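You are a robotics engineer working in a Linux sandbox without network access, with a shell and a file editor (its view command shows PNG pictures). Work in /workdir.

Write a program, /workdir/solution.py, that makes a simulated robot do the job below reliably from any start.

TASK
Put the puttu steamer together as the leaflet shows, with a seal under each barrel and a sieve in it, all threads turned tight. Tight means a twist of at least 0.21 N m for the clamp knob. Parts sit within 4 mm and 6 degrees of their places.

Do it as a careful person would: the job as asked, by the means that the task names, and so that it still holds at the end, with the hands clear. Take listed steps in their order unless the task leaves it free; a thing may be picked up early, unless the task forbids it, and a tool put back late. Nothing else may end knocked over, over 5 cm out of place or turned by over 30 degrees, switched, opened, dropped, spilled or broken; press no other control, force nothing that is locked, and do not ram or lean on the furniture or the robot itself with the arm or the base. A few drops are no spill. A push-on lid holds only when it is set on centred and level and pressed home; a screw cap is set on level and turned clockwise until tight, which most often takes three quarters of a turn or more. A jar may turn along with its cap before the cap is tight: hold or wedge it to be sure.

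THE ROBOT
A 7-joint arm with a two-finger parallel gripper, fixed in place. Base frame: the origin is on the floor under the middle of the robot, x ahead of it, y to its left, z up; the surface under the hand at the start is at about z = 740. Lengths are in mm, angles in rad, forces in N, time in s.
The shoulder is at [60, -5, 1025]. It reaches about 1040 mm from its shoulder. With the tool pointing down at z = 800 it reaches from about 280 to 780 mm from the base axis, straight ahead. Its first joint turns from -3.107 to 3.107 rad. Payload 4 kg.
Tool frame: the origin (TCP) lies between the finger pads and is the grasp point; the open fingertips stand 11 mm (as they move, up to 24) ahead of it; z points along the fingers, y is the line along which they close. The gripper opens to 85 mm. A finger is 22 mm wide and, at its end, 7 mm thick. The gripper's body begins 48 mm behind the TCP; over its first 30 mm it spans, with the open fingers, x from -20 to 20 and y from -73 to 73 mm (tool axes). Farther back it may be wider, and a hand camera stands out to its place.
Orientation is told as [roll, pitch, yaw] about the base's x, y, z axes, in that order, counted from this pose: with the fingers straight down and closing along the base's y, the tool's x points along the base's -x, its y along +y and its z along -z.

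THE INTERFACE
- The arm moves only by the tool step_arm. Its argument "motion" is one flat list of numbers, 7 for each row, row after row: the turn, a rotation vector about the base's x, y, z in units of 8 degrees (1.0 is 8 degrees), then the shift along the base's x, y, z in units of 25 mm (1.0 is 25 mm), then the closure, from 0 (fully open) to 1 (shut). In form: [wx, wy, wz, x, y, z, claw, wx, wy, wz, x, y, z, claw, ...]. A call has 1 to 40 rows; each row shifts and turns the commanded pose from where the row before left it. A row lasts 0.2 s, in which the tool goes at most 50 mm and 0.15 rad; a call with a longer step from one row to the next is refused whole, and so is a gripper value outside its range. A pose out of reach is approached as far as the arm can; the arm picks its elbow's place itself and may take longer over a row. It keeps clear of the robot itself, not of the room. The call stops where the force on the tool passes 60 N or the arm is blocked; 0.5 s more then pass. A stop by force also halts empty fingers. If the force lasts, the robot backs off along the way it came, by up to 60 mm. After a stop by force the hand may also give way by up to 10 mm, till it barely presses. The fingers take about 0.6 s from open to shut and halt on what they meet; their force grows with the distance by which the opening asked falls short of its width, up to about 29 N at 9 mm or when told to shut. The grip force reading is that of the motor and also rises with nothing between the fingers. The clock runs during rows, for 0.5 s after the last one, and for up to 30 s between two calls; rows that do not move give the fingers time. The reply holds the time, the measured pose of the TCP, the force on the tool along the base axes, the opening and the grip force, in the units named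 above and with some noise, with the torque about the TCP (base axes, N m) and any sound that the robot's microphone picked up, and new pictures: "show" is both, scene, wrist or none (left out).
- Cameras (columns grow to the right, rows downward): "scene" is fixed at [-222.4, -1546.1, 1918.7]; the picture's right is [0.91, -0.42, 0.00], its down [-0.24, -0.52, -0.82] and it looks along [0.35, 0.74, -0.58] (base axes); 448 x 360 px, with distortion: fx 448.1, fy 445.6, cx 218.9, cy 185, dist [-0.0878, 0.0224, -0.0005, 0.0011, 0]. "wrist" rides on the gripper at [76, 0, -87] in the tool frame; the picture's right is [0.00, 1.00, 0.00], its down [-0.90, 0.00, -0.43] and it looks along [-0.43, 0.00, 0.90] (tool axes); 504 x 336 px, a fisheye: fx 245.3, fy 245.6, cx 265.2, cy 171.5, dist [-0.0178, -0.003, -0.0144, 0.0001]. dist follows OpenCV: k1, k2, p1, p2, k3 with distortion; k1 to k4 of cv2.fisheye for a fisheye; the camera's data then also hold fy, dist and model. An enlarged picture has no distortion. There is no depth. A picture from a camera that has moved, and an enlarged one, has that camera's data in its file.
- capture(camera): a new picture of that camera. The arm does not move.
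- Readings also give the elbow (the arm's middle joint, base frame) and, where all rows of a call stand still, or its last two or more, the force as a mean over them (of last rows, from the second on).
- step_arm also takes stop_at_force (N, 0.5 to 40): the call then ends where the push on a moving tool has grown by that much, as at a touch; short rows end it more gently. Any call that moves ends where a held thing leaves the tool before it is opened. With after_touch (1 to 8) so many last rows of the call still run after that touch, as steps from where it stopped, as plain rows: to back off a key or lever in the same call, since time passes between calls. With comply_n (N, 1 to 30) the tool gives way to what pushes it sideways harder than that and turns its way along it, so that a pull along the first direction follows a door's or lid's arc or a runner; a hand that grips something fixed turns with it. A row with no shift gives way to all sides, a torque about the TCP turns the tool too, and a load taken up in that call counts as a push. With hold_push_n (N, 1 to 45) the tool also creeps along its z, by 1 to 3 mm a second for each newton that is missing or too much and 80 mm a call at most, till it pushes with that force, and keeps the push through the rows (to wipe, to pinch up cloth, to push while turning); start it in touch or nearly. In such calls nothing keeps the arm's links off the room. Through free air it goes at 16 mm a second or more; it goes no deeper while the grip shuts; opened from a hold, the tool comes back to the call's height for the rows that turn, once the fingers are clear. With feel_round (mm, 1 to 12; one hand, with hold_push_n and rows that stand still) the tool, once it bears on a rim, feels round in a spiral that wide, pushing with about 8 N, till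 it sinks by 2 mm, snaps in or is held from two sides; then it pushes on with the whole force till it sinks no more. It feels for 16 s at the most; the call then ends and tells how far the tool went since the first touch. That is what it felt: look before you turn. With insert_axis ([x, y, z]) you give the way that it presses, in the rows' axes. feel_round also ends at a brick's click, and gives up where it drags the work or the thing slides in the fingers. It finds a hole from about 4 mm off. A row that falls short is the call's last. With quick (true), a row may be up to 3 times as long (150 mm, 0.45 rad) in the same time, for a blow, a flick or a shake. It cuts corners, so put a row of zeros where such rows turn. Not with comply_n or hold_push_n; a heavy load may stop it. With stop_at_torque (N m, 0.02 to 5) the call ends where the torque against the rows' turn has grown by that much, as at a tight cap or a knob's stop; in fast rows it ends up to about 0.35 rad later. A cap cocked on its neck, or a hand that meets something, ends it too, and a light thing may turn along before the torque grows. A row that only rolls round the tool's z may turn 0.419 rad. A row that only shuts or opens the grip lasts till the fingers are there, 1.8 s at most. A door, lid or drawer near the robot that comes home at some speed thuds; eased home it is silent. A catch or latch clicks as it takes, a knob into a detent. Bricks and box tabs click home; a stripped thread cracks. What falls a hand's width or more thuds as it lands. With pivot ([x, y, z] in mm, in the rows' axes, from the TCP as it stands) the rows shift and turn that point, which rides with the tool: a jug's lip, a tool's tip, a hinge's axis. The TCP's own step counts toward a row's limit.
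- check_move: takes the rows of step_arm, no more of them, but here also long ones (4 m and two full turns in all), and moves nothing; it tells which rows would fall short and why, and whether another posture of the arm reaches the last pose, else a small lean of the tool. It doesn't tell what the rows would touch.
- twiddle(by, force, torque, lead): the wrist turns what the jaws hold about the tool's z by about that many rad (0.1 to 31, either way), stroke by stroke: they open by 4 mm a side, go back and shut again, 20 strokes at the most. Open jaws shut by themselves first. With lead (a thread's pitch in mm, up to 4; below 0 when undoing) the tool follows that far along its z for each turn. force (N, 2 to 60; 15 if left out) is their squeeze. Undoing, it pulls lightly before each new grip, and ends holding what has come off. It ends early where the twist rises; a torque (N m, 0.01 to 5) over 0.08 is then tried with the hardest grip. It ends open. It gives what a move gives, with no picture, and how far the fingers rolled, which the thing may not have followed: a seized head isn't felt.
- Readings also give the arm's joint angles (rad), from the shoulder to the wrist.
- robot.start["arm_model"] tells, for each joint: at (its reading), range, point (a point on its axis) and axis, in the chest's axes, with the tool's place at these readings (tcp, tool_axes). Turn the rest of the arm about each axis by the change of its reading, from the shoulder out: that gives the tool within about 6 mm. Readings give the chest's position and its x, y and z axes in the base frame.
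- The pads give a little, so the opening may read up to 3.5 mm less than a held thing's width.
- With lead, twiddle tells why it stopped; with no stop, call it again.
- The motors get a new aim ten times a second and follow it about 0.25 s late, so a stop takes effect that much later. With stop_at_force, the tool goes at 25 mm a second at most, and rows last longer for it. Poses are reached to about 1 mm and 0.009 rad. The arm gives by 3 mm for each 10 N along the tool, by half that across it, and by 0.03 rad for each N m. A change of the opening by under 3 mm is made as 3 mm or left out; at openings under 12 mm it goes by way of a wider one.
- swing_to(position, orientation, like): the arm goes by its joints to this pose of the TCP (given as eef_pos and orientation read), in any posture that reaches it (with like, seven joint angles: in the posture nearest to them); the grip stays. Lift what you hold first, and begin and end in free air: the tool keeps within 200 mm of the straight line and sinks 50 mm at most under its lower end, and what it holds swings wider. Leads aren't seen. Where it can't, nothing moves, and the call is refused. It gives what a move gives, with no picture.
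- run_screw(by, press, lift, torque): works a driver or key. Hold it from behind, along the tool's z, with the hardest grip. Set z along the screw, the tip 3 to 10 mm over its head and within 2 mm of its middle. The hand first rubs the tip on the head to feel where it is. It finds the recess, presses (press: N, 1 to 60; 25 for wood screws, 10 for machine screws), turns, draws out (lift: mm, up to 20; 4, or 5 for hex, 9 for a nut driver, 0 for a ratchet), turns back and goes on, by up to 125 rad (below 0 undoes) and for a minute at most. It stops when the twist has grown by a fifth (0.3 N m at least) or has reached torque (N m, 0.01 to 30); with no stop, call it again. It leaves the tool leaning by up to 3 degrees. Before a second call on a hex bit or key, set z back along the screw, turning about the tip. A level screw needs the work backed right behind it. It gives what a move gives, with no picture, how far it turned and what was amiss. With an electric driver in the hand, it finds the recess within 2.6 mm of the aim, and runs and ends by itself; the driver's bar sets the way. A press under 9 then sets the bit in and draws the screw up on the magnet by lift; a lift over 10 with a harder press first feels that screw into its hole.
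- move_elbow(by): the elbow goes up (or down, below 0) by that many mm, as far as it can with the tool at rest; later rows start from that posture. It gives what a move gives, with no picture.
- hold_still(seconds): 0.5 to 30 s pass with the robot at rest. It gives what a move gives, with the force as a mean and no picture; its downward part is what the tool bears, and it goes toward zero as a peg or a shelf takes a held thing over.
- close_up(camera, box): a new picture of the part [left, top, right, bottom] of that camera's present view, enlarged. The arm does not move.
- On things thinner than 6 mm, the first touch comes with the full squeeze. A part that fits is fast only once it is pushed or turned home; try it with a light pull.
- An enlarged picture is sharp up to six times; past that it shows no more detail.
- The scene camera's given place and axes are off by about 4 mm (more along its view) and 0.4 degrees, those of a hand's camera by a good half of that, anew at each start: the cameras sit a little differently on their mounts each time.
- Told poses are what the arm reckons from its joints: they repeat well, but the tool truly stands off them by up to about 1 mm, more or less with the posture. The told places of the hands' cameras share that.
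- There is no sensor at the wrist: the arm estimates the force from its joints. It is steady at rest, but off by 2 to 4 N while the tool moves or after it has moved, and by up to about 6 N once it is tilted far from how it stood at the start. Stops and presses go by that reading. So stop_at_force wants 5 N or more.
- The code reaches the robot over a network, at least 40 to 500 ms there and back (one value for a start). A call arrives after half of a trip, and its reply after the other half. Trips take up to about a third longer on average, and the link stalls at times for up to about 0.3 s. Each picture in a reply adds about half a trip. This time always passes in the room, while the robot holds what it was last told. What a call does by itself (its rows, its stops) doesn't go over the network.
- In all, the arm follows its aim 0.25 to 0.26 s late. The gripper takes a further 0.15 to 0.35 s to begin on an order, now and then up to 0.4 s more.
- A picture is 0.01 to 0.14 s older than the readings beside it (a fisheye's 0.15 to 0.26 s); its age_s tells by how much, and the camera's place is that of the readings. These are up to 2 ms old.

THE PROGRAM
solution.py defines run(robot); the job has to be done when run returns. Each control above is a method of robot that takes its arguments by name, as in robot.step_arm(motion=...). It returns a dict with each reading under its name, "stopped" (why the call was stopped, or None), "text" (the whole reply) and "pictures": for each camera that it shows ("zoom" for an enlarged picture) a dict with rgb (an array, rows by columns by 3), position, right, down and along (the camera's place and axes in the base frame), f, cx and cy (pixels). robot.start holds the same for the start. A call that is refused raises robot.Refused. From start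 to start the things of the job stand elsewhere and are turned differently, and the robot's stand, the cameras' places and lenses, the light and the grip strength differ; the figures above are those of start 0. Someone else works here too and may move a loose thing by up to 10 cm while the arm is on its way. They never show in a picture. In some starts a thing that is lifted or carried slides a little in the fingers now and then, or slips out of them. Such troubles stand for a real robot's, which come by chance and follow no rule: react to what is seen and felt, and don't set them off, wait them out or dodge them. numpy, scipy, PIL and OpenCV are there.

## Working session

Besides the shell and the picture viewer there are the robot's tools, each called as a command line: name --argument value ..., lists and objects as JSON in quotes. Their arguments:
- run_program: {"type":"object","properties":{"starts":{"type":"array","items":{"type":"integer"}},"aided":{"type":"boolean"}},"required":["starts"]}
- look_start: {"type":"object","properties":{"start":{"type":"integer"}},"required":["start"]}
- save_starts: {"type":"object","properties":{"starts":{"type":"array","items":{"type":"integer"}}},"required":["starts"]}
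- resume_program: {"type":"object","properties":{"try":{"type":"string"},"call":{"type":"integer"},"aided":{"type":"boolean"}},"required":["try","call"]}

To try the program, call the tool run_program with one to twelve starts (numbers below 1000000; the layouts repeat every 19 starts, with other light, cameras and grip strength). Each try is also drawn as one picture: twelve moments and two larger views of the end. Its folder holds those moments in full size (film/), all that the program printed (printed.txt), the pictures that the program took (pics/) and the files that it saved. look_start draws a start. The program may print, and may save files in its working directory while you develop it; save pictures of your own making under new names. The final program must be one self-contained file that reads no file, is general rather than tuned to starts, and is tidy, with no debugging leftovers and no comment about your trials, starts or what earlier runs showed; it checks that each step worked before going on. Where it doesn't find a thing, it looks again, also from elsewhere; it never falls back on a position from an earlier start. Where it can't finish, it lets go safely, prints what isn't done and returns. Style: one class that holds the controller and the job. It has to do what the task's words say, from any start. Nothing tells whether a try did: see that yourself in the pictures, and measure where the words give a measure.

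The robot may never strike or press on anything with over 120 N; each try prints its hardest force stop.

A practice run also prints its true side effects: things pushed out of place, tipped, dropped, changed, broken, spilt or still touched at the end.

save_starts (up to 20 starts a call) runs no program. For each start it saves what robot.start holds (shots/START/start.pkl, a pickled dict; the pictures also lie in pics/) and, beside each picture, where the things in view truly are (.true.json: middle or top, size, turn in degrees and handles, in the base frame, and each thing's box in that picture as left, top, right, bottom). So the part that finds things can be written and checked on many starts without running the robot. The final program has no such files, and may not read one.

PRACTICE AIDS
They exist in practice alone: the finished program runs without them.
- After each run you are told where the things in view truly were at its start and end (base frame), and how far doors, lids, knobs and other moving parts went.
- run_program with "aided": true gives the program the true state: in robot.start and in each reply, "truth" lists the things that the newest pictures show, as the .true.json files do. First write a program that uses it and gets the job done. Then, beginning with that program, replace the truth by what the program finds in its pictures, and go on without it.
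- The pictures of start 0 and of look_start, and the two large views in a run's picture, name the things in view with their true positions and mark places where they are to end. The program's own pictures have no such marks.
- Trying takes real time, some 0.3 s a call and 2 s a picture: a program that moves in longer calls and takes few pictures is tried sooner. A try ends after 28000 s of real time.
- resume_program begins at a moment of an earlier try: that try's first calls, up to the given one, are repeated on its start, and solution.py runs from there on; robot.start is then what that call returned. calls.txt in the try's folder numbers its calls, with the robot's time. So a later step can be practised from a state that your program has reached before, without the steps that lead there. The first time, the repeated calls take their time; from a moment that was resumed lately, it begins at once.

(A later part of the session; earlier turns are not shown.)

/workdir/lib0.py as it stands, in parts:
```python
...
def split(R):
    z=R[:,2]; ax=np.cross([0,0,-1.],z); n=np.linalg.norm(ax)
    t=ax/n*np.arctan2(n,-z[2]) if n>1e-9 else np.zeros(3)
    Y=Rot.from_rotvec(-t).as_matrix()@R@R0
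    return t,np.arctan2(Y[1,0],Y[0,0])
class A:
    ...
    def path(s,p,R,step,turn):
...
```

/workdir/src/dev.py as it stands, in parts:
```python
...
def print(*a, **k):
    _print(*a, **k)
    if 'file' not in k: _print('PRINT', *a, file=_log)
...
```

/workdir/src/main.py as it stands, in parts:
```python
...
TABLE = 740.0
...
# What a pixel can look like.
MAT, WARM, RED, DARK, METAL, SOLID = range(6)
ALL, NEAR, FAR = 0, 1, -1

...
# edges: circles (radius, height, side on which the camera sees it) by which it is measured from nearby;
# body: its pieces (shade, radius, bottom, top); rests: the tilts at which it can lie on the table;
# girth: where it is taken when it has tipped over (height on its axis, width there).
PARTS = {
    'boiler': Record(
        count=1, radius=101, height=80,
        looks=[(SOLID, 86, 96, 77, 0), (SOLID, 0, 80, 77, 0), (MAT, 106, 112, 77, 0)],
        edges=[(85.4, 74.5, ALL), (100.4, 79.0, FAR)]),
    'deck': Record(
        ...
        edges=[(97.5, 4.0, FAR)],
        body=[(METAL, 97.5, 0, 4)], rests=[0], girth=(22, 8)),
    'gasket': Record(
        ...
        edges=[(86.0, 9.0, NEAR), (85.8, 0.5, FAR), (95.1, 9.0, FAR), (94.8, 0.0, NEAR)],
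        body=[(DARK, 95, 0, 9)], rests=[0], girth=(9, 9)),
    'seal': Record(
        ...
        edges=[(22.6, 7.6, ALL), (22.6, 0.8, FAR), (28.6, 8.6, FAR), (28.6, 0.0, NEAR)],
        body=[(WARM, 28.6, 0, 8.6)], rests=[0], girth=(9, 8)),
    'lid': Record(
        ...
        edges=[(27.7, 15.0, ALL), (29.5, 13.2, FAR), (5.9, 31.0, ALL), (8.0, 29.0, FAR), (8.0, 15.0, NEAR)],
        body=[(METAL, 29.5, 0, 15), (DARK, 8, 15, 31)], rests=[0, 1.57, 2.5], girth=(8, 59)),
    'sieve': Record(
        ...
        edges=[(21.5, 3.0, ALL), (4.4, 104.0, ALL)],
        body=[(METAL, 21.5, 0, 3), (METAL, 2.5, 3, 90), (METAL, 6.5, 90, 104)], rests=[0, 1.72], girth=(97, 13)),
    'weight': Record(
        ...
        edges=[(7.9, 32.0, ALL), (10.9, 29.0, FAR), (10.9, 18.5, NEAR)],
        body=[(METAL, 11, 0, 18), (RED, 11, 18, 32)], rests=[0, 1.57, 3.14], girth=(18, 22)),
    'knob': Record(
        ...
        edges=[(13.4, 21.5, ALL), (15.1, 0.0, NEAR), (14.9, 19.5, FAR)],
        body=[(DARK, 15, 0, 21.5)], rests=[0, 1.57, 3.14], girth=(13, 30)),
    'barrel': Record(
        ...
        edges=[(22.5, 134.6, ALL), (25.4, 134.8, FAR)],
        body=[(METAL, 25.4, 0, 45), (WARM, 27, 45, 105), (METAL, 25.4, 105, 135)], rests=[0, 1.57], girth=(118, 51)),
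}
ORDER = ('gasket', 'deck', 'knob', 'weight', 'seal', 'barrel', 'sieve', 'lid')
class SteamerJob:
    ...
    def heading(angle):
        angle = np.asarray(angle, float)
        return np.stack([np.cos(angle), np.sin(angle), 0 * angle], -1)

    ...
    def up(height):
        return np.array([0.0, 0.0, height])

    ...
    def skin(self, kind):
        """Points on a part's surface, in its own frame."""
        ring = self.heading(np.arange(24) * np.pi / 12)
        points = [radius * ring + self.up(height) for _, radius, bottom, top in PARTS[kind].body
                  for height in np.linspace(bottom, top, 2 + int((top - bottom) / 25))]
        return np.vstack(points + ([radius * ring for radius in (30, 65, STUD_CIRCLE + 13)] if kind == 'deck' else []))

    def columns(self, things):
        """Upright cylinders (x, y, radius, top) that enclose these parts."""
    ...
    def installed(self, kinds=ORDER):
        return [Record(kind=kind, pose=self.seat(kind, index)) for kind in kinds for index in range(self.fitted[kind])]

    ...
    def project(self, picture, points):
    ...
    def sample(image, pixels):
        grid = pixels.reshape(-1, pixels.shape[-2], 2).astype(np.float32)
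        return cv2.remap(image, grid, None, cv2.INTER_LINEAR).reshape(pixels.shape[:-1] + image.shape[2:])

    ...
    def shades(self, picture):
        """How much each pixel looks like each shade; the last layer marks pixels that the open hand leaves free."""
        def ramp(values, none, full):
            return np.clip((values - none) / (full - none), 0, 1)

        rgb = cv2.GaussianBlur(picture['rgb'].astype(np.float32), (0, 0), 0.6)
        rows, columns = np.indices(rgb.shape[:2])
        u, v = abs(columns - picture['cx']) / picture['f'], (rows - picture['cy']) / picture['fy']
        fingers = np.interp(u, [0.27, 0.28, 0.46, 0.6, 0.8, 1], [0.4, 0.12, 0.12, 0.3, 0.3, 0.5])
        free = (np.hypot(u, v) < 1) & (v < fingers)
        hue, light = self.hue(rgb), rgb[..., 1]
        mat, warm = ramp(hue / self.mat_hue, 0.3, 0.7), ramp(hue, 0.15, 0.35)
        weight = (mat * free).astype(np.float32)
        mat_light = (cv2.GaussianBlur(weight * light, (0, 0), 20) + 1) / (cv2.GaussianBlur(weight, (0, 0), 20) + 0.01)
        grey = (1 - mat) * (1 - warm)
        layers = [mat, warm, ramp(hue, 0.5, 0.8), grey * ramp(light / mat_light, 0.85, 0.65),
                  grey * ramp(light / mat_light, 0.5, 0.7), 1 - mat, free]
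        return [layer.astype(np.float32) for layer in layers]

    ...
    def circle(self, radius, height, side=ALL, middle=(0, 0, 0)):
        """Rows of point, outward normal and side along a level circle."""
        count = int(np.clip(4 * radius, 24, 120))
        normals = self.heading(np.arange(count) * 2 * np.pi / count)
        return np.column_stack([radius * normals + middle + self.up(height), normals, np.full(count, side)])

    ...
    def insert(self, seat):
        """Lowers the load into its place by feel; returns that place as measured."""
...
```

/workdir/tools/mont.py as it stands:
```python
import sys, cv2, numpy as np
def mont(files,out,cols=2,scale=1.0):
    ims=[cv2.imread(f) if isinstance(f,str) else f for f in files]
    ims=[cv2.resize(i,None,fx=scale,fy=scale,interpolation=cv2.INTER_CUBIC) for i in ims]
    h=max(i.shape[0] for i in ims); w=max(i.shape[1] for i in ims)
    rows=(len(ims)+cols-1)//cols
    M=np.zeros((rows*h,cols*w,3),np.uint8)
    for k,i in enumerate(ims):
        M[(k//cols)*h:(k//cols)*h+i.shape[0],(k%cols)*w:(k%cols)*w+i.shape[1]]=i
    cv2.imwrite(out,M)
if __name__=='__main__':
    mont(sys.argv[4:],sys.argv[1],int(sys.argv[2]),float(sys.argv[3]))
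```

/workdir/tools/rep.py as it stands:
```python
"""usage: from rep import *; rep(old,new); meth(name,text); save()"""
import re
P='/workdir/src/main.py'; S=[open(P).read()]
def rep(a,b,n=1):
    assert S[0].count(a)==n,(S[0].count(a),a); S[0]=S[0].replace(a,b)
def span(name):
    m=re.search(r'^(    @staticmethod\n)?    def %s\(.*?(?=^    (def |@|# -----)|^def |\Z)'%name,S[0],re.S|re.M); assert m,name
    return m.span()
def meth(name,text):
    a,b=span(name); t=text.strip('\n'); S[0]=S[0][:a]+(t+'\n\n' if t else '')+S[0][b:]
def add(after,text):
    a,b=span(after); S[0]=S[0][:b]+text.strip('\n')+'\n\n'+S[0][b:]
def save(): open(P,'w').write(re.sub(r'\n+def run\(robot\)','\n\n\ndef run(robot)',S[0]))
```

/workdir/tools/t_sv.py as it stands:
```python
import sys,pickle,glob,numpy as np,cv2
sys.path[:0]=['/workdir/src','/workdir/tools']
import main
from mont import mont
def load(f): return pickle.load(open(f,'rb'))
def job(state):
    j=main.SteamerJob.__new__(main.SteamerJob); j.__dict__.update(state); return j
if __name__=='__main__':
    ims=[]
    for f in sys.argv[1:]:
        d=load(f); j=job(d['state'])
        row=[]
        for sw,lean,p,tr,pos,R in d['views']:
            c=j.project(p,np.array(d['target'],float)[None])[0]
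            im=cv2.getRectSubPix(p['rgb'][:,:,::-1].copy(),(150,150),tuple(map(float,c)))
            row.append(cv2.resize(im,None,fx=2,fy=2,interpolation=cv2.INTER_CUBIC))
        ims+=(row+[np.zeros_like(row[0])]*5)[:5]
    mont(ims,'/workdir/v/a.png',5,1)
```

View /workdir/v/a.png

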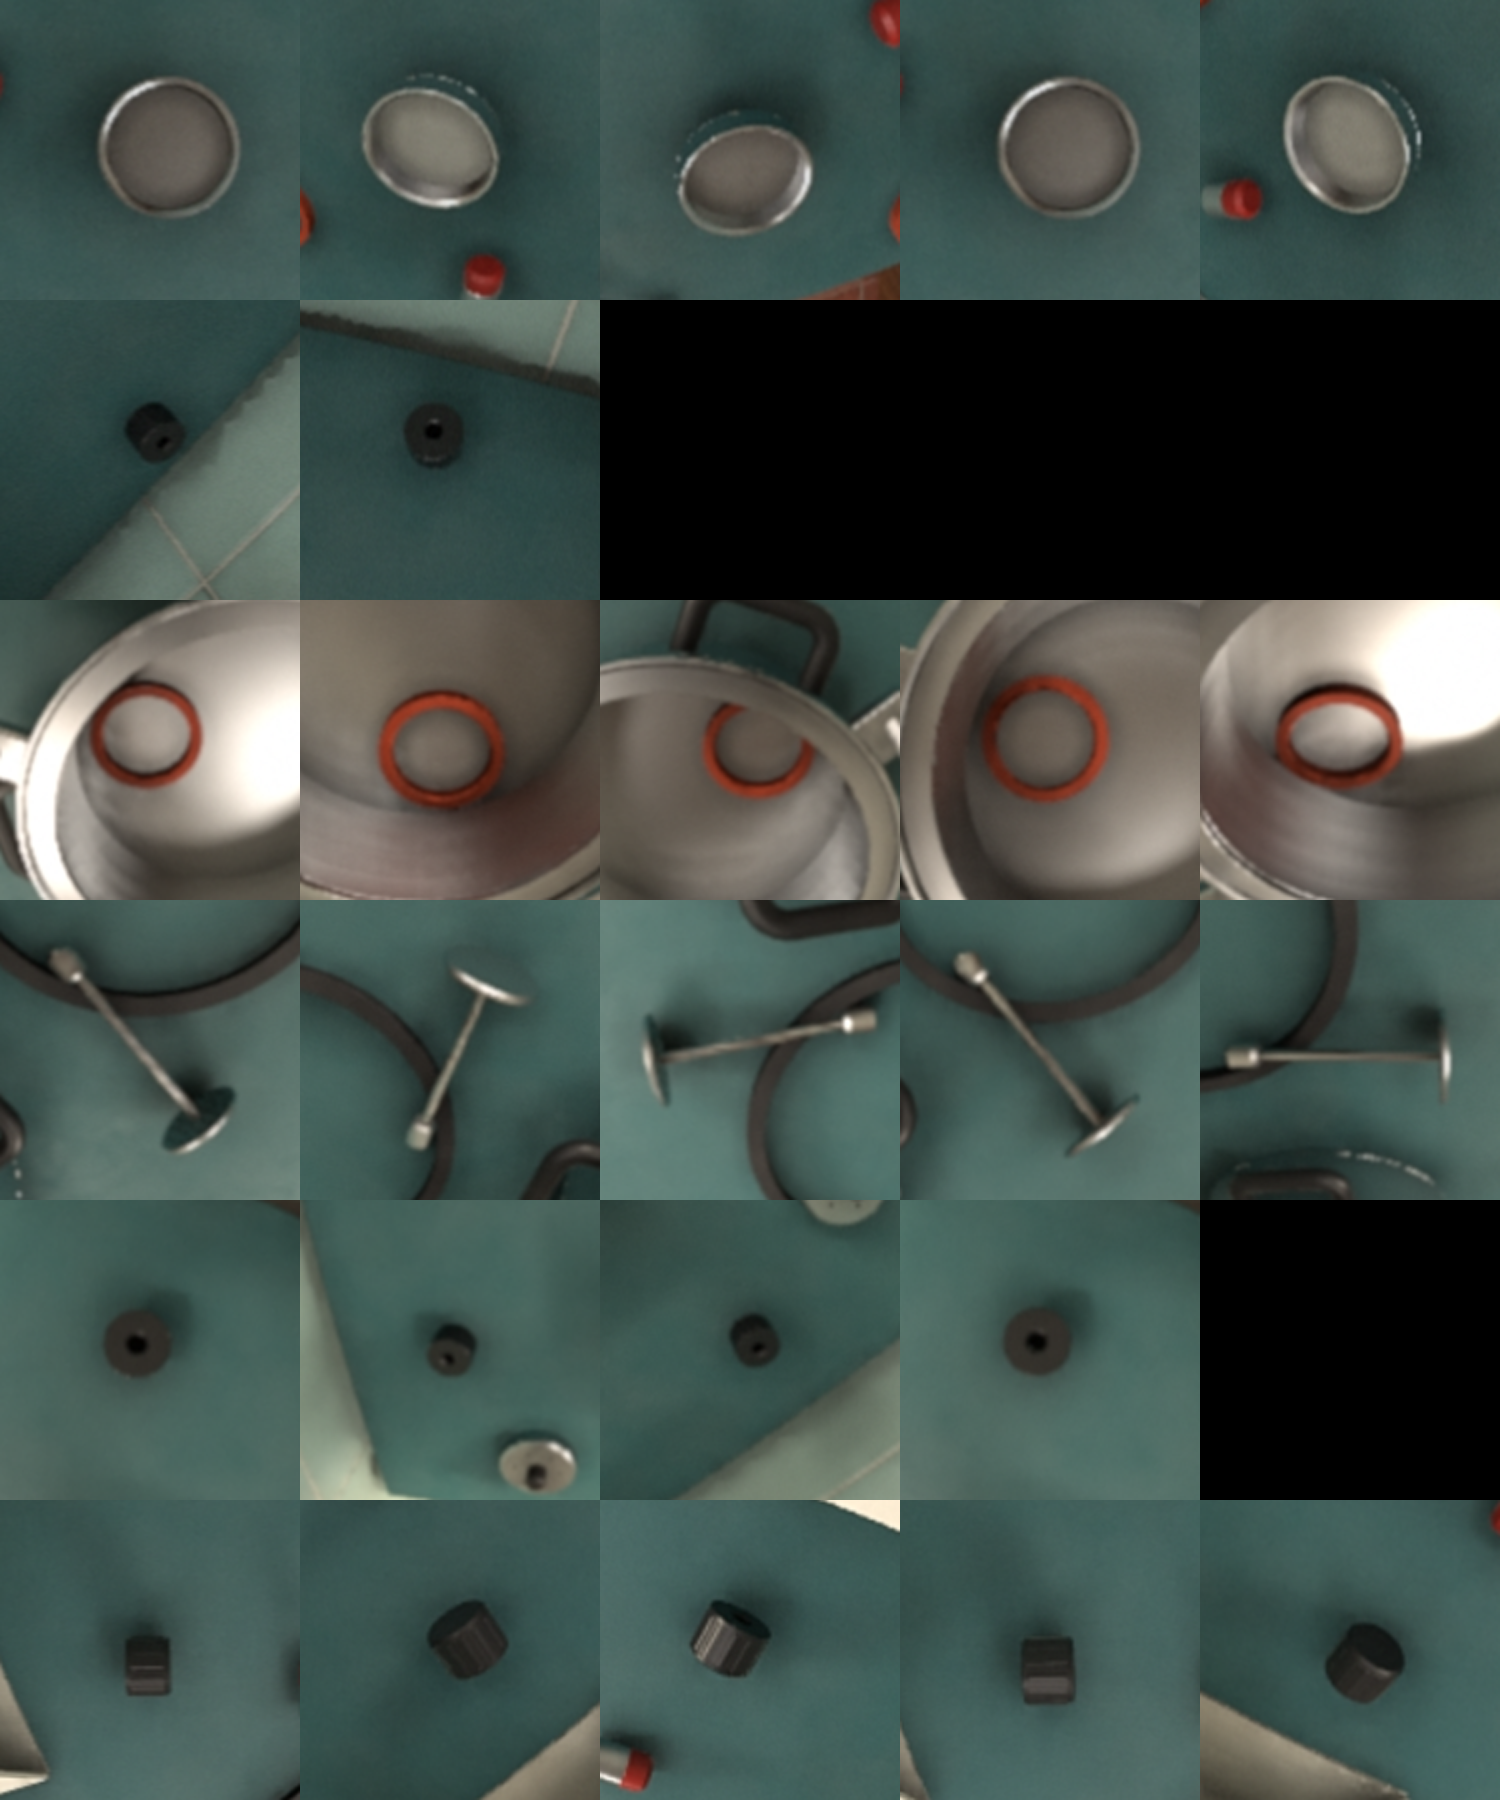

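```bash
cd /workdir; cp src/main.py src/main_v3.py; cat > /tmp/e8.py <<'EOF'
import sys,re; sys.path.insert(0,'/workdir/tools')
from rep import *
import rep as R
rep("MAT, WARM, RED, DARK, METAL, SOLID = range(6)\nALL, NEAR, FAR = 0, 1, -1",
    "MAT, WARM, RED, DARK, METAL, SOLID, BLACK = range(7)\nALL, NEAR, FAR = 0, 1, -1\nTOP, UNDERSIDE = 1, -1")
rep("""# body: its pieces (shade, radius, bottom, top); rests: the tilts at which it can lie on the table;
""","""# body: its pieces (radius, bottom, top); marks: pieces (shade, radius, bottom, top, end from which they show) by
# which it is known in any pose; rests: the tilts at which it can lie on the table;
""")
rep("body=[(METAL, 97.5, 0, 4)], rests=[0], girth=(22, 8)),", "body=[(97.5, 0, 4)], rests=[0], girth=(22, 8),\n        marks=[(METAL, 97.5, 4, 4, TOP)]),")
rep("body=[(DARK, 95, 0, 9)], rests=[0], girth=(9, 9)),", "body=[(95, 0, 9)], rests=[0], girth=(9, 9),\n        marks=[(DARK, 95, 0, 9, ALL)]),")
rep("body=[(WARM, 28.6, 0, 8.6)], rests=[0], girth=(9, 8)),", "body=[(28.6, 0, 9)], rests=[0], girth=(9, 8),\n        marks=[(WARM, 28.6, 0, 9, ALL)]),")
rep("body=[(METAL, 29.5, 0, 15), (DARK, 8, 15, 31)], rests=[0, 1.57, 2.5], girth=(8, 59)),",
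    "body=[(29.5, 0, 15), (8, 15, 31)], rests=[0, 2.51, 3.14], girth=(8, 59),\n        marks=[(SOLID, 29.5, 0, 0, UNDERSIDE), (SOLID, 29, 15, 15, TOP), (DARK, 8, 15, 31, TOP)]),")
rep("body=[(METAL, 21.5, 0, 3), (METAL, 2.5, 3, 90), (METAL, 6.5, 90, 104)], rests=[0, 1.72], girth=(97, 13)),",
    "body=[(21.5, 0, 3), (2.5, 3, 90), (6.5, 90, 104)], rests=[0, 1.73], girth=(97, 13),\n        marks=[(SOLID, 21.5, 0, 3, ALL), (SOLID, 2.5, 8, 88, ALL), (SOLID, 6.5, 90, 104, ALL)]),")
rep("body=[(DARK, 15, 0, 21.5)], rests=[0, 1.57, 3.14], girth=(13, 30)),",
    "body=[(15, 0, 22)], rests=[0, 1.57, 3.14], girth=(13, 30),\n        marks=[(DARK, 15, 0, 22, ALL), (BLACK, 4, 0, 0, UNDERSIDE)]),")
rep("body=[(METAL, 11, 0, 18), (RED, 11, 18, 32)], rests=[0, 1.57, 3.14], girth=(18, 22)),",
    "body=[(11, 0, 32)], rests=[0, 1.57, 3.14], girth=(18, 22),\n        marks=[(SOLID, 11, 0, 32, ALL), (RED, 11, 18, 32, ALL)]),")
rep("body=[(METAL, 25.4, 0, 45), (WARM, 27, 45, 105), (METAL, 25.4, 105, 135)], rests=[0, 1.57], girth=(118, 51)),",
    "body=[(26, 0, 135)], rests=[0, 1.57, 3.14], girth=(118, 51),\n        marks=[(SOLID, 24, 0, 135, ALL), (WARM, 26.5, 62, 102, ALL)]),")
rep("for _, radius, bottom, top in PARTS[kind].body", "for radius, bottom, top in PARTS[kind].body")
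rep("grey * ramp(light / mat_light, 0.5, 0.7), 1 - mat, free]", "grey * ramp(light / mat_light, 0.5, 0.7), 1 - mat, ramp(light / mat_light, 0.28, 0.12), free]")
add('survey','''
    # ---------------------------------------------------------------- finding strays

    def likeness(self, views, kind, middles, axes, margin):
        """How well the marks of a part with these middles and axes stand out in the views along their outlines."""
        ends = np.array([-0.6, -0.2, 0.2, 0.6] + 6 * [1] + [0.6, 0.2, -0.2, -0.6] + 6 * [-1])
        angles = np.concatenate([np.zeros(4), np.linspace(0.25, np.pi - 0.25, 6)])
        angles = np.append(angles, angles + np.pi)[:, None]
        part, total = PARTS[kind], 0.0
        for picture, shades in views:
            sight = picture['position'] - middles
            facing = np.sum(sight * axes, 1) / np.linalg.norm(sight, axis=1)
            across = np.cross(axes, sight)
            across /= np.linalg.norm(across, axis=1, keepdims=True)
            along = np.cross(axes, across) * np.sign(facing)[:, None]
            rim = np.cos(angles) * across[:, None] + np.sin(angles) * along[:, None]
            for shade, radius, bottom, top, end in part.marks:
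                inner, outer = (self.project(picture, middles[:, None] + max(radius + grow, radius / 4) * rim + axes[:, None] * (
                    (top + bottom - part.height) / 2 + max((top - bottom) / 2 + grow, 0) * ends[:, None])) for grow in (-2.5, margin))
                contrast = self.sample(shades[shade], inner) * (1 - 0.7 * self.sample(shades[shade], outer))
                shown = np.clip(0.3 + 2 * end * facing, 0, 1) if end else 1
                total = total + shown * np.mean((contrast - 0.35) * self.sample(shades[-1], inner), 1)
        return total / len(views)

    def match_stray(self, views, kind, place, reach):
        """The likeliest pose of a part near this place, by trying poses at random and then round the best ones."""
        part, random = PARTS[kind], np.random.default_rng(0)
        known = self.columns([thing for thing in self.loose + self.installed() if thing.kind not in ('gasket', 'deck')])
        rests, steepest = np.array(part.rests), np.pi if len(part.rests) > 1 else np.pi / 2
        # A try is x, y, the height of the lowest point over the table, the tilt and its direction.
        tries = random.uniform([*place[:2] - reach, 0, 0, -np.pi], [*place[:2] + reach, 1.2 * reach, steepest, np.pi], (12000, 5))
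        for spread in 0.82 ** np.arange(16):
            resting = random.random(len(tries)) < 0.4
            tries[:, 2:4] = np.clip(tries[:, 2:4], 0, [np.inf, steepest])
            tries[resting, 2:4] = np.outer(rests[abs(tries[resting, 3:4] - rests).argmin(1)], [0, 1])
            axes = np.sin(tries[:, 3:4]) * self.heading(tries[:, 4]) + np.cos(tries[:, 3:4]) * self.up(1)
            depth = np.max([radius * np.sin(tries[:, 3]) + (part.height / 2 - height) * axes[:, 2]
                            for radius, *heights in part.body for height in heights], 0)
            middles = np.column_stack([tries[:, :2], TABLE + tries[:, 2] + depth])
            scores = self.likeness(views, kind, middles, axes, 3 + 6 * spread) + 0.04 * resting
            scores -= np.any((np.linalg.norm(middles[:, None, :2] - known[:, :2], axis=2) < known[:, 2])
                             & (middles[:, 2:] < known[:, 3] + 5), 1)
            order = np.argsort(-scores)
            tries = tries[random.choice(order[:int(20 + 200 * spread)], 1500)]
            tries += random.normal(size=tries.shape) * spread * [10, 10, 10, 0.4, 0.4] * random.random((1500, 1))
            tries[:150, 3:] = np.column_stack([np.pi - tries[:150, 3], tries[:150, 4] + np.pi])
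            tries[150:300, 3:] = random.uniform([0, -np.pi], [steepest, np.pi], (150, 2))
        axis, hinge = axes[order[0]], np.cross(self.up(1), axes[order[0]])
        tilt = hinge * np.arccos(axis[2]) / max(np.linalg.norm(hinge), 1e-9)
        return np.array([*middles[order[0]] - axis * part.height / 2, *tilt[:2], 0]), scores[order[0]]
''')
save()
EOF
python3 /tmp/e8.py; cat > tools/t_stray.py <<'EOF'
import sys,pickle,glob,time,numpy as np,cv2
sys.path[:0]=['/workdir/src','/workdir/tools']
import main
from main import *
from mont import mont
from t_sv import load,job
from concurrent.futures import ProcessPoolExecutor
np.set_printoptions(precision=1,suppress=True,linewidth=200)
N={'nozzle seal':'seal','boiler gasket':'gasket','barrel sieve':'sieve','clamp knob':'knob','puttu barrel':'barrel','nozzle deck':'deck','vent weight':'weight','barrel lid':'lid'}
def draw(j,p,kind,pose,size=150):
    im=cv2.resize(p['rgb'][:,:,::-1].copy(),None,fx=2,fy=2,interpolation=cv2.INTER_CUBIC); ax=j.axes(pose)
    ring=j.heading(np.arange(24)*np.pi/12)
    P=np.vstack([r*ring+j.up(h) for s,r,a,b,e in PARTS[kind].marks for h in (a,b)])@ax.T+pose[:3]
    for q in j.project(p,P): cv2.circle(im,tuple(np.clip(2*q+.5,-999,9999).round().astype(int).tolist()),0,(0,255,255),1)
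    c=2*j.project(p,(pose[:3]+ax[:,2]*PARTS[kind].height/2)[None])[0]
    k=2 if kind in('gasket','deck') else 1
    return cv2.resize(cv2.getRectSubPix(im,(2*size*k,2*size*k),tuple(map(float,np.clip(c,0,[1007,671])))),(2*size,2*size),interpolation=cv2.INTER_AREA)
def one(f):
    d=load(f); j=job(d['state']); kind=f.split('_')[-1][:-4]; t0=time.time()
    V=[v for v in d['views'] if v[1]!=0.44 or len(d['views'])<4]
    tr=[t for v in d['views'] for t in v[3] if N.get(t['name'])==kind]; tgt=np.array(d['target'],float)
    t=min(tr,key=lambda t:np.hypot(*(t['centre'][:2]-tgt[:2])))
    views=[(v[2],j.shades(v[2])) for v in V]
    if not d.get('keep'): j.loose=[x for x in j.loose if np.hypot(*(x.pose[:2]-t['centre'][:2]))>10]
    pose,s=j.match_stray(views,kind,tgt,d.get('reach',PARTS[kind].height/2+PARTS[kind].radius+25)); dt=time.time()-t0
    mid=pose[:3]+j.axes(pose)[:,2]*PARTS[kind].height/2
    oth=' '.join(f"{k[:3]} {j.match_stray(views,k,tgt,70)[1]:.2f}" for k in ORDER if k!=kind) if '-o' in sys.argv else ''
    txt=f"{f[5:]:38s} n{len(V)} s {s:.2f} err {mid-t['centre']} tilt {np.degrees(np.hypot(*pose[3:5])):.0f}/{t['tilt']} {dt:.1f}s {oth}"
    return txt,[draw(j,v[0],kind,pose) for v in views[:2]]
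if __name__=='__main__':
    fs=[f for a in sys.argv[1:] if a!='-o' for f in sorted(glob.glob(a))]; fs.sort(key=lambda f:f.split('_')[-1])
    with ProcessPoolExecutor(4) as ex: out=list(ex.map(one,fs))
    for t,_ in out: print(t)
    mont([i for _,ims in out for i in ims],'/workdir/v/a.png',8,.75)
EOF
nproc; OMP_NUM_THREADS=1 python3 tools/t_stray.py 'runs/028_start*/stray_*.pkl'
```

```text
2
028_start0/stray_2_barrel.pkl          n4 s 0.60 err [-0.  -2.8  0.1] tilt 90/90 2.2s 
028_start10/stray_3_barrel.pkl         n4 s 0.67 err [ 1.5 -3.5  0.1] tilt 90/90 2.3s 
028_start3/stray_1_barrel.pkl          n4 s 0.65 err [-2.7 -1.7  0.1] tilt 90/90 2.3s 
028_start7/stray_3_barrel.pkl          n4 s 0.71 err [-2.9  1.8  0.1] tilt 90/90 2.1s 
028_start0/stray_5_knob.pkl            n4 s 0.24 err [-2.4 -0.2  0. ] tilt 90/88 2.8s 
028_start10/stray_6_knob.pkl           n3 s 0.53 err [-1.5 -0.   0. ] tilt 180/180 2.1s 
028_start3/stray_6_knob.pkl            n2 s 0.46 err [ 3.2 -0.2  2.2] tilt 171/180 1.4s 
028_start7/stray_6_knob.pkl            n4 s 0.55 err [-1.1  0.9  0. ] tilt 90/88 1.2s 
028_start0/stray_4_lid.pkl             n4 s 1.22 err [54.  12.4 -0.5] tilt 0/144 1.7s 
028_start10/stray_2_lid.pkl            n3 s 0.61 err [-1.8  0.6  1.2] tilt 144/144 2.8s 
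028_start3/stray_5_lid.pkl             n4 s 0.69 err [-0.5  0.3 -0.5] tilt 180/180 3.4s 
028_start7/stray_5_lid.pkl             n3 s 0.66 err [-3.   1.5  1.2] tilt 144/144 2.7s 
028_start10/stray_4_seal.pkl           n4 s 0.61 err [-0.9 -0.6  0.4] tilt 6/180 1.0s 
028_start3/stray_3_seal.pkl            n3 s 0.68 err [-0.7  1.2  0.5] tilt 0/180 0.6s 
028_start7/stray_2_seal.pkl            n4 s 0.31 err [-1.   2.   2.9] tilt 18/0 1.4s 
028_start0/stray_1_sieve.pkl           n4 s 0.34 err [-104.8   16.9   50.3] tilt 157/99 2.6s 
028_start0/stray_3_sieve.pkl           n4 s 0.33 err [-80.9 -23.9  48.3] tilt 177/54 3.2s 
028_start10/stray_1_sieve.pkl          n4 s 0.47 err [-0.3 -2.9  2.4] tilt 95/96 3.1s 
028_start10/stray_5_sieve.pkl          n4 s 0.71 err [-1.4  0.7  0.5] tilt 97/97 2.1s 
028_start3/stray_2_sieve.pkl           n4 s 0.98 err [-2.4 -0.9  0.7] tilt 99/99 3.0s 
028_start3/stray_4_sieve.pkl           n4 s 0.29 err [ 48.8 -49.4   0.7] tilt 99/99 2.6s 
028_start7/stray_1_sieve.pkl           n3 s 0.87 err [ 0.  -2.6  0.7] tilt 99/99 2.1s 
028_start7/stray_4_sieve.pkl           n4 s 0.51 err [ 25.6 -39.9   0.7] tilt 99/99 2.9s 
028_start0/stray_0_weight.pkl          n4 s 1.06 err [0.5 1.1 0. ] tilt 90/90 2.0s 
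028_start10/stray_0_weight.pkl         n4 s 0.61 err [-0.7 -0.6  0. ] tilt 90/89 1.4s 
028_start3/stray_0_weight.pkl          n3 s 1.27 err [ 0.1 -1.3  0. ] tilt 90/89 1.4s 
028_start7/stray_0_weight.pkl          n4 s 1.06 err [-0.4  0.2  0. ] tilt 90/89 1.3s 
```

View /workdir/v/a.png

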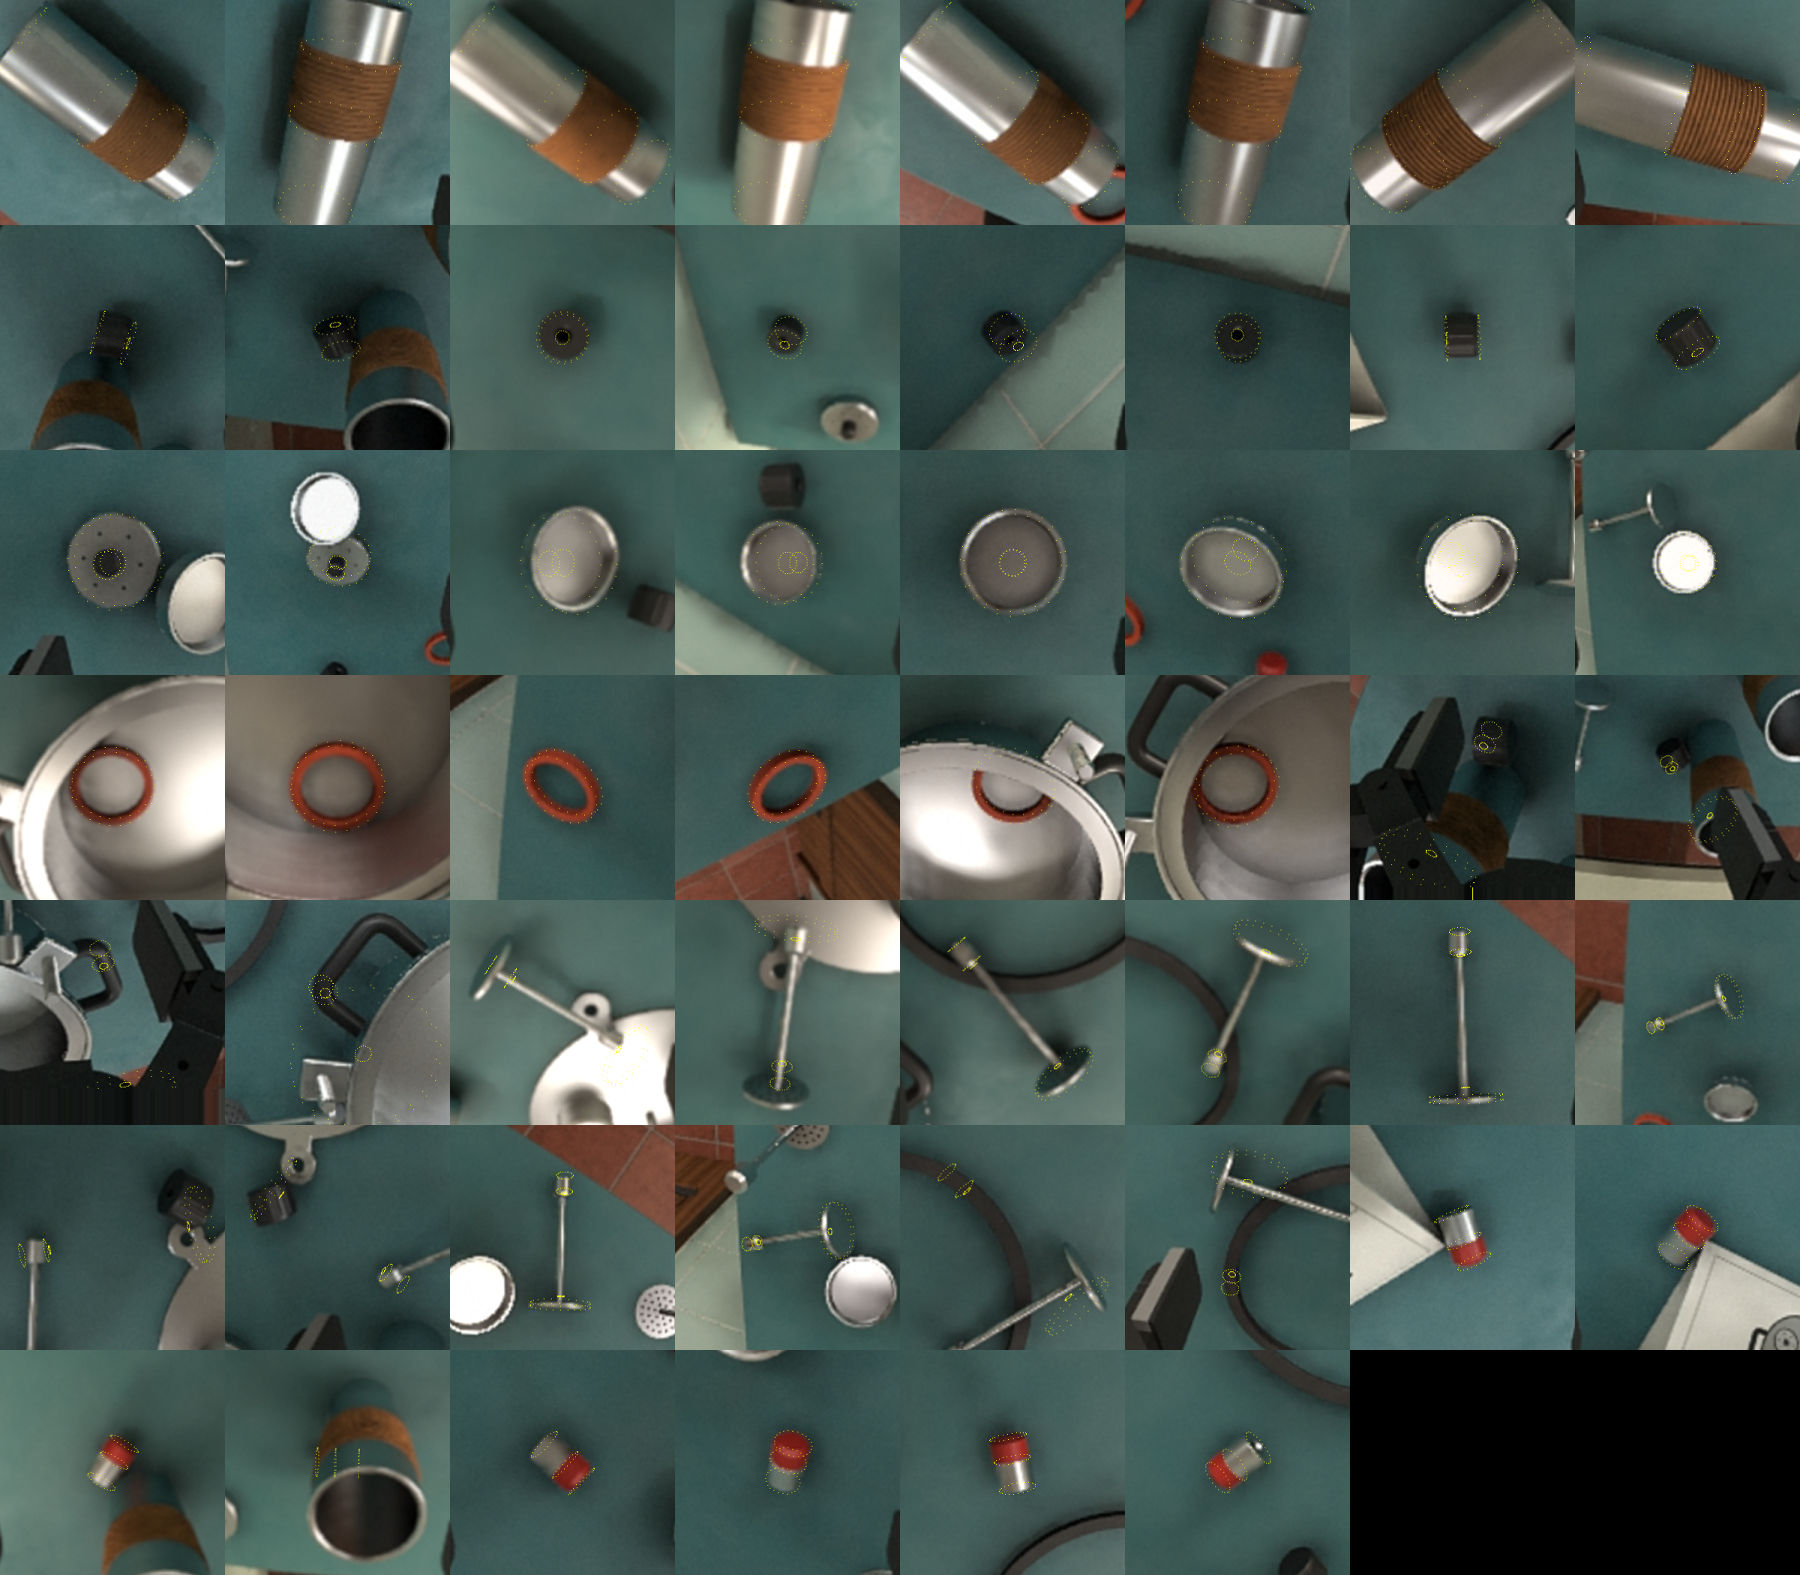

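```bash
cd /workdir; cat > /tmp/e9.py <<'EOF'
import sys,re; sys.path.insert(0,'/workdir/tools')
from rep import *
rep("marks=[(SOLID, 21.5, 0, 3, ALL), (SOLID, 2.5, 8, 88, ALL), (SOLID, 6.5, 90, 104, ALL)]","marks=[(METAL, 21.5, 0, 3, ALL), (METAL, 2.5, 8, 48, ALL), (METAL, 2.5, 48, 88, ALL), (METAL, 6.5, 90, 104, ALL)]")
rep("(WARM, 26.5, 62, 102, ALL)","(WARM, 26.5, 65, 105, ALL)")
meth('likeness','''
    def likeness(self, views, kind, middles, axes, slack):
        """How well the marks of a part with these middles and axes stand out in the views, give or take some slack."""
        ends = np.array([-0.6, -0.2, 0.2, 0.6] + 6 * [1] + [0.6, 0.2, -0.2, -0.6] + 6 * [-1])[:, None]
        angles = np.concatenate([np.zeros(4), np.linspace(0.25, np.pi - 0.25, 6)])
        angles = np.append(angles, angles + np.pi)[:, None]
        part, total = PARTS[kind], 0.0
        for picture, shades in views:
            sight = picture['position'] - middles
            facing = np.sum(sight * axes, 1) / np.linalg.norm(sight, axis=1)
            across = np.cross(axes, sight)
            across /= np.linalg.norm(across, axis=1, keepdims=True)
            along = np.cross(axes, across) * np.sign(facing)[:, None]
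            rim = np.cos(angles) * across[:, None] + np.sin(angles) * along[:, None]
            for shade, radius, bottom, top, end in part.marks:
                inner, outer = (middles[:, None] + max(radius + grow, radius / 4) * rim + axes[:, None] * (
                    (top + bottom - part.height) / 2 + max((top - bottom) / 2 + grow, 0) * ends) for grow in (-2.5, 3 + slack))
                spread = cv2.dilate(shades[shade] * shades[-1], np.ones((2 * int(slack) + 1,) * 2))
                contrast = self.sample(spread, self.project(picture, inner)) * (
                    1 - 0.7 * self.sample(shades[shade], self.project(picture, outer)))
                total = total + (np.clip(0.3 + 2 * end * facing, 0, 1) if end else 1) * (contrast.mean(1) - 0.3)
        return total / len(views)
''')
rep("axes, 3 + 6 * spread)","axes, 8 * spread)")
save()
EOF
python3 /tmp/e9.py; sed -i 's/ProcessPoolExecutor(4)/ProcessPoolExecutor(2)/' tools/t_stray.py; OMP_NUM_THREADS=1 python3 tools/t_stray.py 'runs/028_start*/stray_*.pkl'
```

```text
028_start0/stray_2_barrel.pkl          n4 s 0.75 err [-0.6 -0.   0.1] tilt 90/90 1.0s 
028_start10/stray_3_barrel.pkl         n4 s 0.83 err [ 0.5 -0.4  0.1] tilt 90/90 1.0s 
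028_start3/stray_1_barrel.pkl          n4 s 0.76 err [-0.4 -0.2  0.1] tilt 90/90 0.9s 
028_start7/stray_3_barrel.pkl          n4 s 0.88 err [-2.8  2.   0.1] tilt 90/90 1.0s 
028_start0/stray_5_knob.pkl            n4 s 0.32 err [-2.3 -0.4  0. ] tilt 90/88 0.9s 
028_start10/stray_6_knob.pkl           n3 s 0.63 err [-1.6  0.   0. ] tilt 180/180 0.7s 
028_start3/stray_6_knob.pkl            n2 s 0.56 err [ 3.3 -0.2  1.9] tilt 172/180 0.5s 
028_start7/stray_6_knob.pkl            n4 s 0.62 err [-1.   0.9  0. ] tilt 90/88 0.9s 
028_start0/stray_4_lid.pkl             n4 s 1.32 err [53.9 12.3 -0.5] tilt 0/144 1.3s 
028_start10/stray_2_lid.pkl            n3 s 0.66 err [-1.5  0.8  1.2] tilt 144/144 1.0s 
028_start3/stray_5_lid.pkl             n4 s 0.74 err [-0.6  0.1 -0.5] tilt 180/180 1.3s 
028_start7/stray_5_lid.pkl             n3 s 0.72 err [-3.   1.6  1.2] tilt 144/144 1.0s 
028_start10/stray_4_seal.pkl           n4 s 0.66 err [-0.8 -0.7  0.1] tilt 7/180 0.5s 
028_start3/stray_3_seal.pkl            n3 s 0.73 err [-0.8  1.1  0.5] tilt 0/180 0.4s 
028_start7/stray_2_seal.pkl            n4 s 0.36 err [-2.1  3.   4.2] tilt 20/0 0.5s 
028_start0/stray_1_sieve.pkl           n4 s 1.31 err [-0.6  0.8  0.7] tilt 99/99 1.7s 
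028_start0/stray_3_sieve.pkl           n4 s 1.43 err [-0.7  0.9 -0. ] tilt 56/54 1.7s 
028_start10/stray_1_sieve.pkl          n4 s 0.91 err [-0.5 -2.8  3. ] tilt 93/96 1.6s 
028_start10/stray_5_sieve.pkl          n4 s 1.61 err [-1.1  0.6  0.4] tilt 97/97 1.7s 
028_start3/stray_2_sieve.pkl           n4 s 1.66 err [-2.1 -0.9  0.7] tilt 99/99 1.6s 
028_start3/stray_4_sieve.pkl           n4 s 1.60 err [-2.1 -0.6  0.7] tilt 99/99 1.7s 
028_start7/stray_1_sieve.pkl           n3 s 1.55 err [ 0.2 -2.4  0.7] tilt 99/99 1.2s 
028_start7/stray_4_sieve.pkl           n4 s 1.54 err [-0.6  2.   0.7] tilt 99/99 1.7s 
028_start0/stray_0_weight.pkl          n4 s 1.16 err [0.4 1.1 0. ] tilt 90/90 0.9s 
028_start10/stray_0_weight.pkl         n4 s 0.71 err [-0.8 -0.5  0. ] tilt 90/89 0.9s 
028_start3/stray_0_weight.pkl          n3 s 1.37 err [ 0.1 -1.3  0. ] tilt 90/89 0.7s 
028_start7/stray_0_weight.pkl          n4 s 1.16 err [-0.4  0.1  0. ] tilt 90/89 0.9s 
```

```bash
cd /workdir; OMP_NUM_THREADS=1 python3 tools/t_stray.py -o 'runs/028_start*/stray_*.pkl' | sed -E 's/err \[[^]]*\] tilt [^ ]* [^ ]*//' 
```

```text
028_start0/stray_2_barrel.pkl          n4 s 0.75  gas -0.15 dec 0.00 kno -0.04 wei 0.12 sea 0.47 sie 0.43 lid 0.43
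028_start10/stray_3_barrel.pkl         n4 s 0.83  gas -0.19 dec 0.03 kno -0.10 wei 0.04 sea 0.51 sie 0.42 lid 0.32
028_start3/stray_1_barrel.pkl          n4 s 0.76  gas -0.14 dec -0.00 kno -0.06 wei 0.27 sea 0.52 sie 0.21 lid 0.24
028_start7/stray_3_barrel.pkl          n4 s 0.88  gas -0.19 dec -0.00 kno -0.14 wei 0.06 sea 0.51 sie 0.41 lid 0.38
028_start0/stray_5_knob.pkl            n4 s 0.32  gas -0.03 dec 0.07 wei 0.12 sea 0.07 bar -0.04 sie 0.15 lid 0.07
028_start10/stray_6_knob.pkl           n3 s 0.63  gas -0.04 dec 0.07 wei 0.13 sea -0.12 bar -0.25 sie 0.47 lid 0.14
028_start3/stray_6_knob.pkl            n2 s 0.56  gas -0.01 dec 0.15 wei 0.23 sea -0.26 bar -0.10 sie 0.66 lid 0.24
028_start7/stray_6_knob.pkl            n4 s 0.62  gas -0.13 dec 0.08 wei 1.08 sea 0.04 bar -0.14 sie 0.50 lid 0.16
028_start0/stray_4_lid.pkl             n4 s 1.32  gas -0.08 dec 0.07 kno 0.03 wei 0.06 sea 0.25 bar -0.17 sie 0.66
028_start10/stray_2_lid.pkl            n3 s 0.66  gas -0.08 dec 0.10 kno 0.44 wei 0.21 sea -0.13 bar -0.18 sie 0.15
028_start3/stray_5_lid.pkl             n4 s 0.74  gas -0.17 dec 0.03 kno -0.02 wei 1.33 sea 0.06 bar -0.13 sie 0.31
028_start7/stray_5_lid.pkl             n3 s 0.72  gas -0.11 dec 0.11 kno -0.09 wei -0.16 sea 0.15 bar 0.04 sie 1.41
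028_start10/stray_4_seal.pkl           n4 s 0.66  gas -0.03 dec 0.20 kno 0.09 wei 0.13 bar 0.19 sie 0.39 lid 0.19
028_start3/stray_3_seal.pkl            n3 s 0.73  gas -0.12 dec 0.00 kno -0.03 wei 0.43 bar 0.17 sie -0.06 lid 0.23
028_start7/stray_2_seal.pkl            n4 s 0.36  gas -0.03 dec 0.20 kno 0.07 wei 0.02 bar 0.08 sie 0.28 lid 0.34
028_start0/stray_1_sieve.pkl           n4 s 1.31  gas -0.06 dec 0.05 kno 0.19 wei 0.02 sea -0.02 bar -0.14 lid 0.05
028_start0/stray_3_sieve.pkl           n4 s 1.43  gas -0.13 dec 0.05 kno 0.05 wei 0.08 sea -0.23 bar -0.19 lid 0.22
028_start10/stray_1_sieve.pkl          n4 s 0.91  gas -0.12 dec -0.00 kno -0.01 wei -0.14 sea -0.05 bar -0.22 lid 0.14
028_start10/stray_5_sieve.pkl          n4 s 1.61  gas 0.49 dec 0.25 kno 0.04 wei 0.00 sea -0.09 bar -0.27 lid 0.32
028_start3/stray_2_sieve.pkl           n4 s 1.66  gas -0.14 dec 0.07 kno -0.15 wei -0.16 sea 0.20 bar 0.28 lid 0.13
028_start3/stray_4_sieve.pkl           n4 s 1.60  gas -0.12 dec 0.00 kno -0.18 wei -0.21 sea -0.04 bar -0.11 lid 0.07
028_start7/stray_1_sieve.pkl           n3 s 1.55  gas -0.09 dec 0.04 kno -0.17 wei -0.01 sea 0.20 bar 0.28 lid 0.66
028_start7/stray_4_sieve.pkl           n4 s 1.54  gas 0.46 dec 0.13 kno 0.12 wei 0.02 sea -0.03 bar -0.27 lid 0.08
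028_start0/stray_0_weight.pkl          n4 s 1.16  gas -0.10 dec 0.09 kno -0.10 sea -0.00 bar -0.04 sie 0.66 lid 0.25
028_start10/stray_0_weight.pkl         n4 s 0.71  gas -0.03 dec 0.02 kno 0.01 sea 0.11 bar -0.05 sie 0.61 lid 0.15
028_start3/stray_0_weight.pkl          n3 s 1.37  gas -0.13 dec 0.00 kno -0.04 sea 0.71 bar 0.07 sie -0.09 lid 0.26
028_start7/stray_0_weight.pkl          n4 s 1.16  gas -0.08 dec 0.03 kno 0.57 sea 0.02 bar -0.28 sie 0.08 lid 0.15
```

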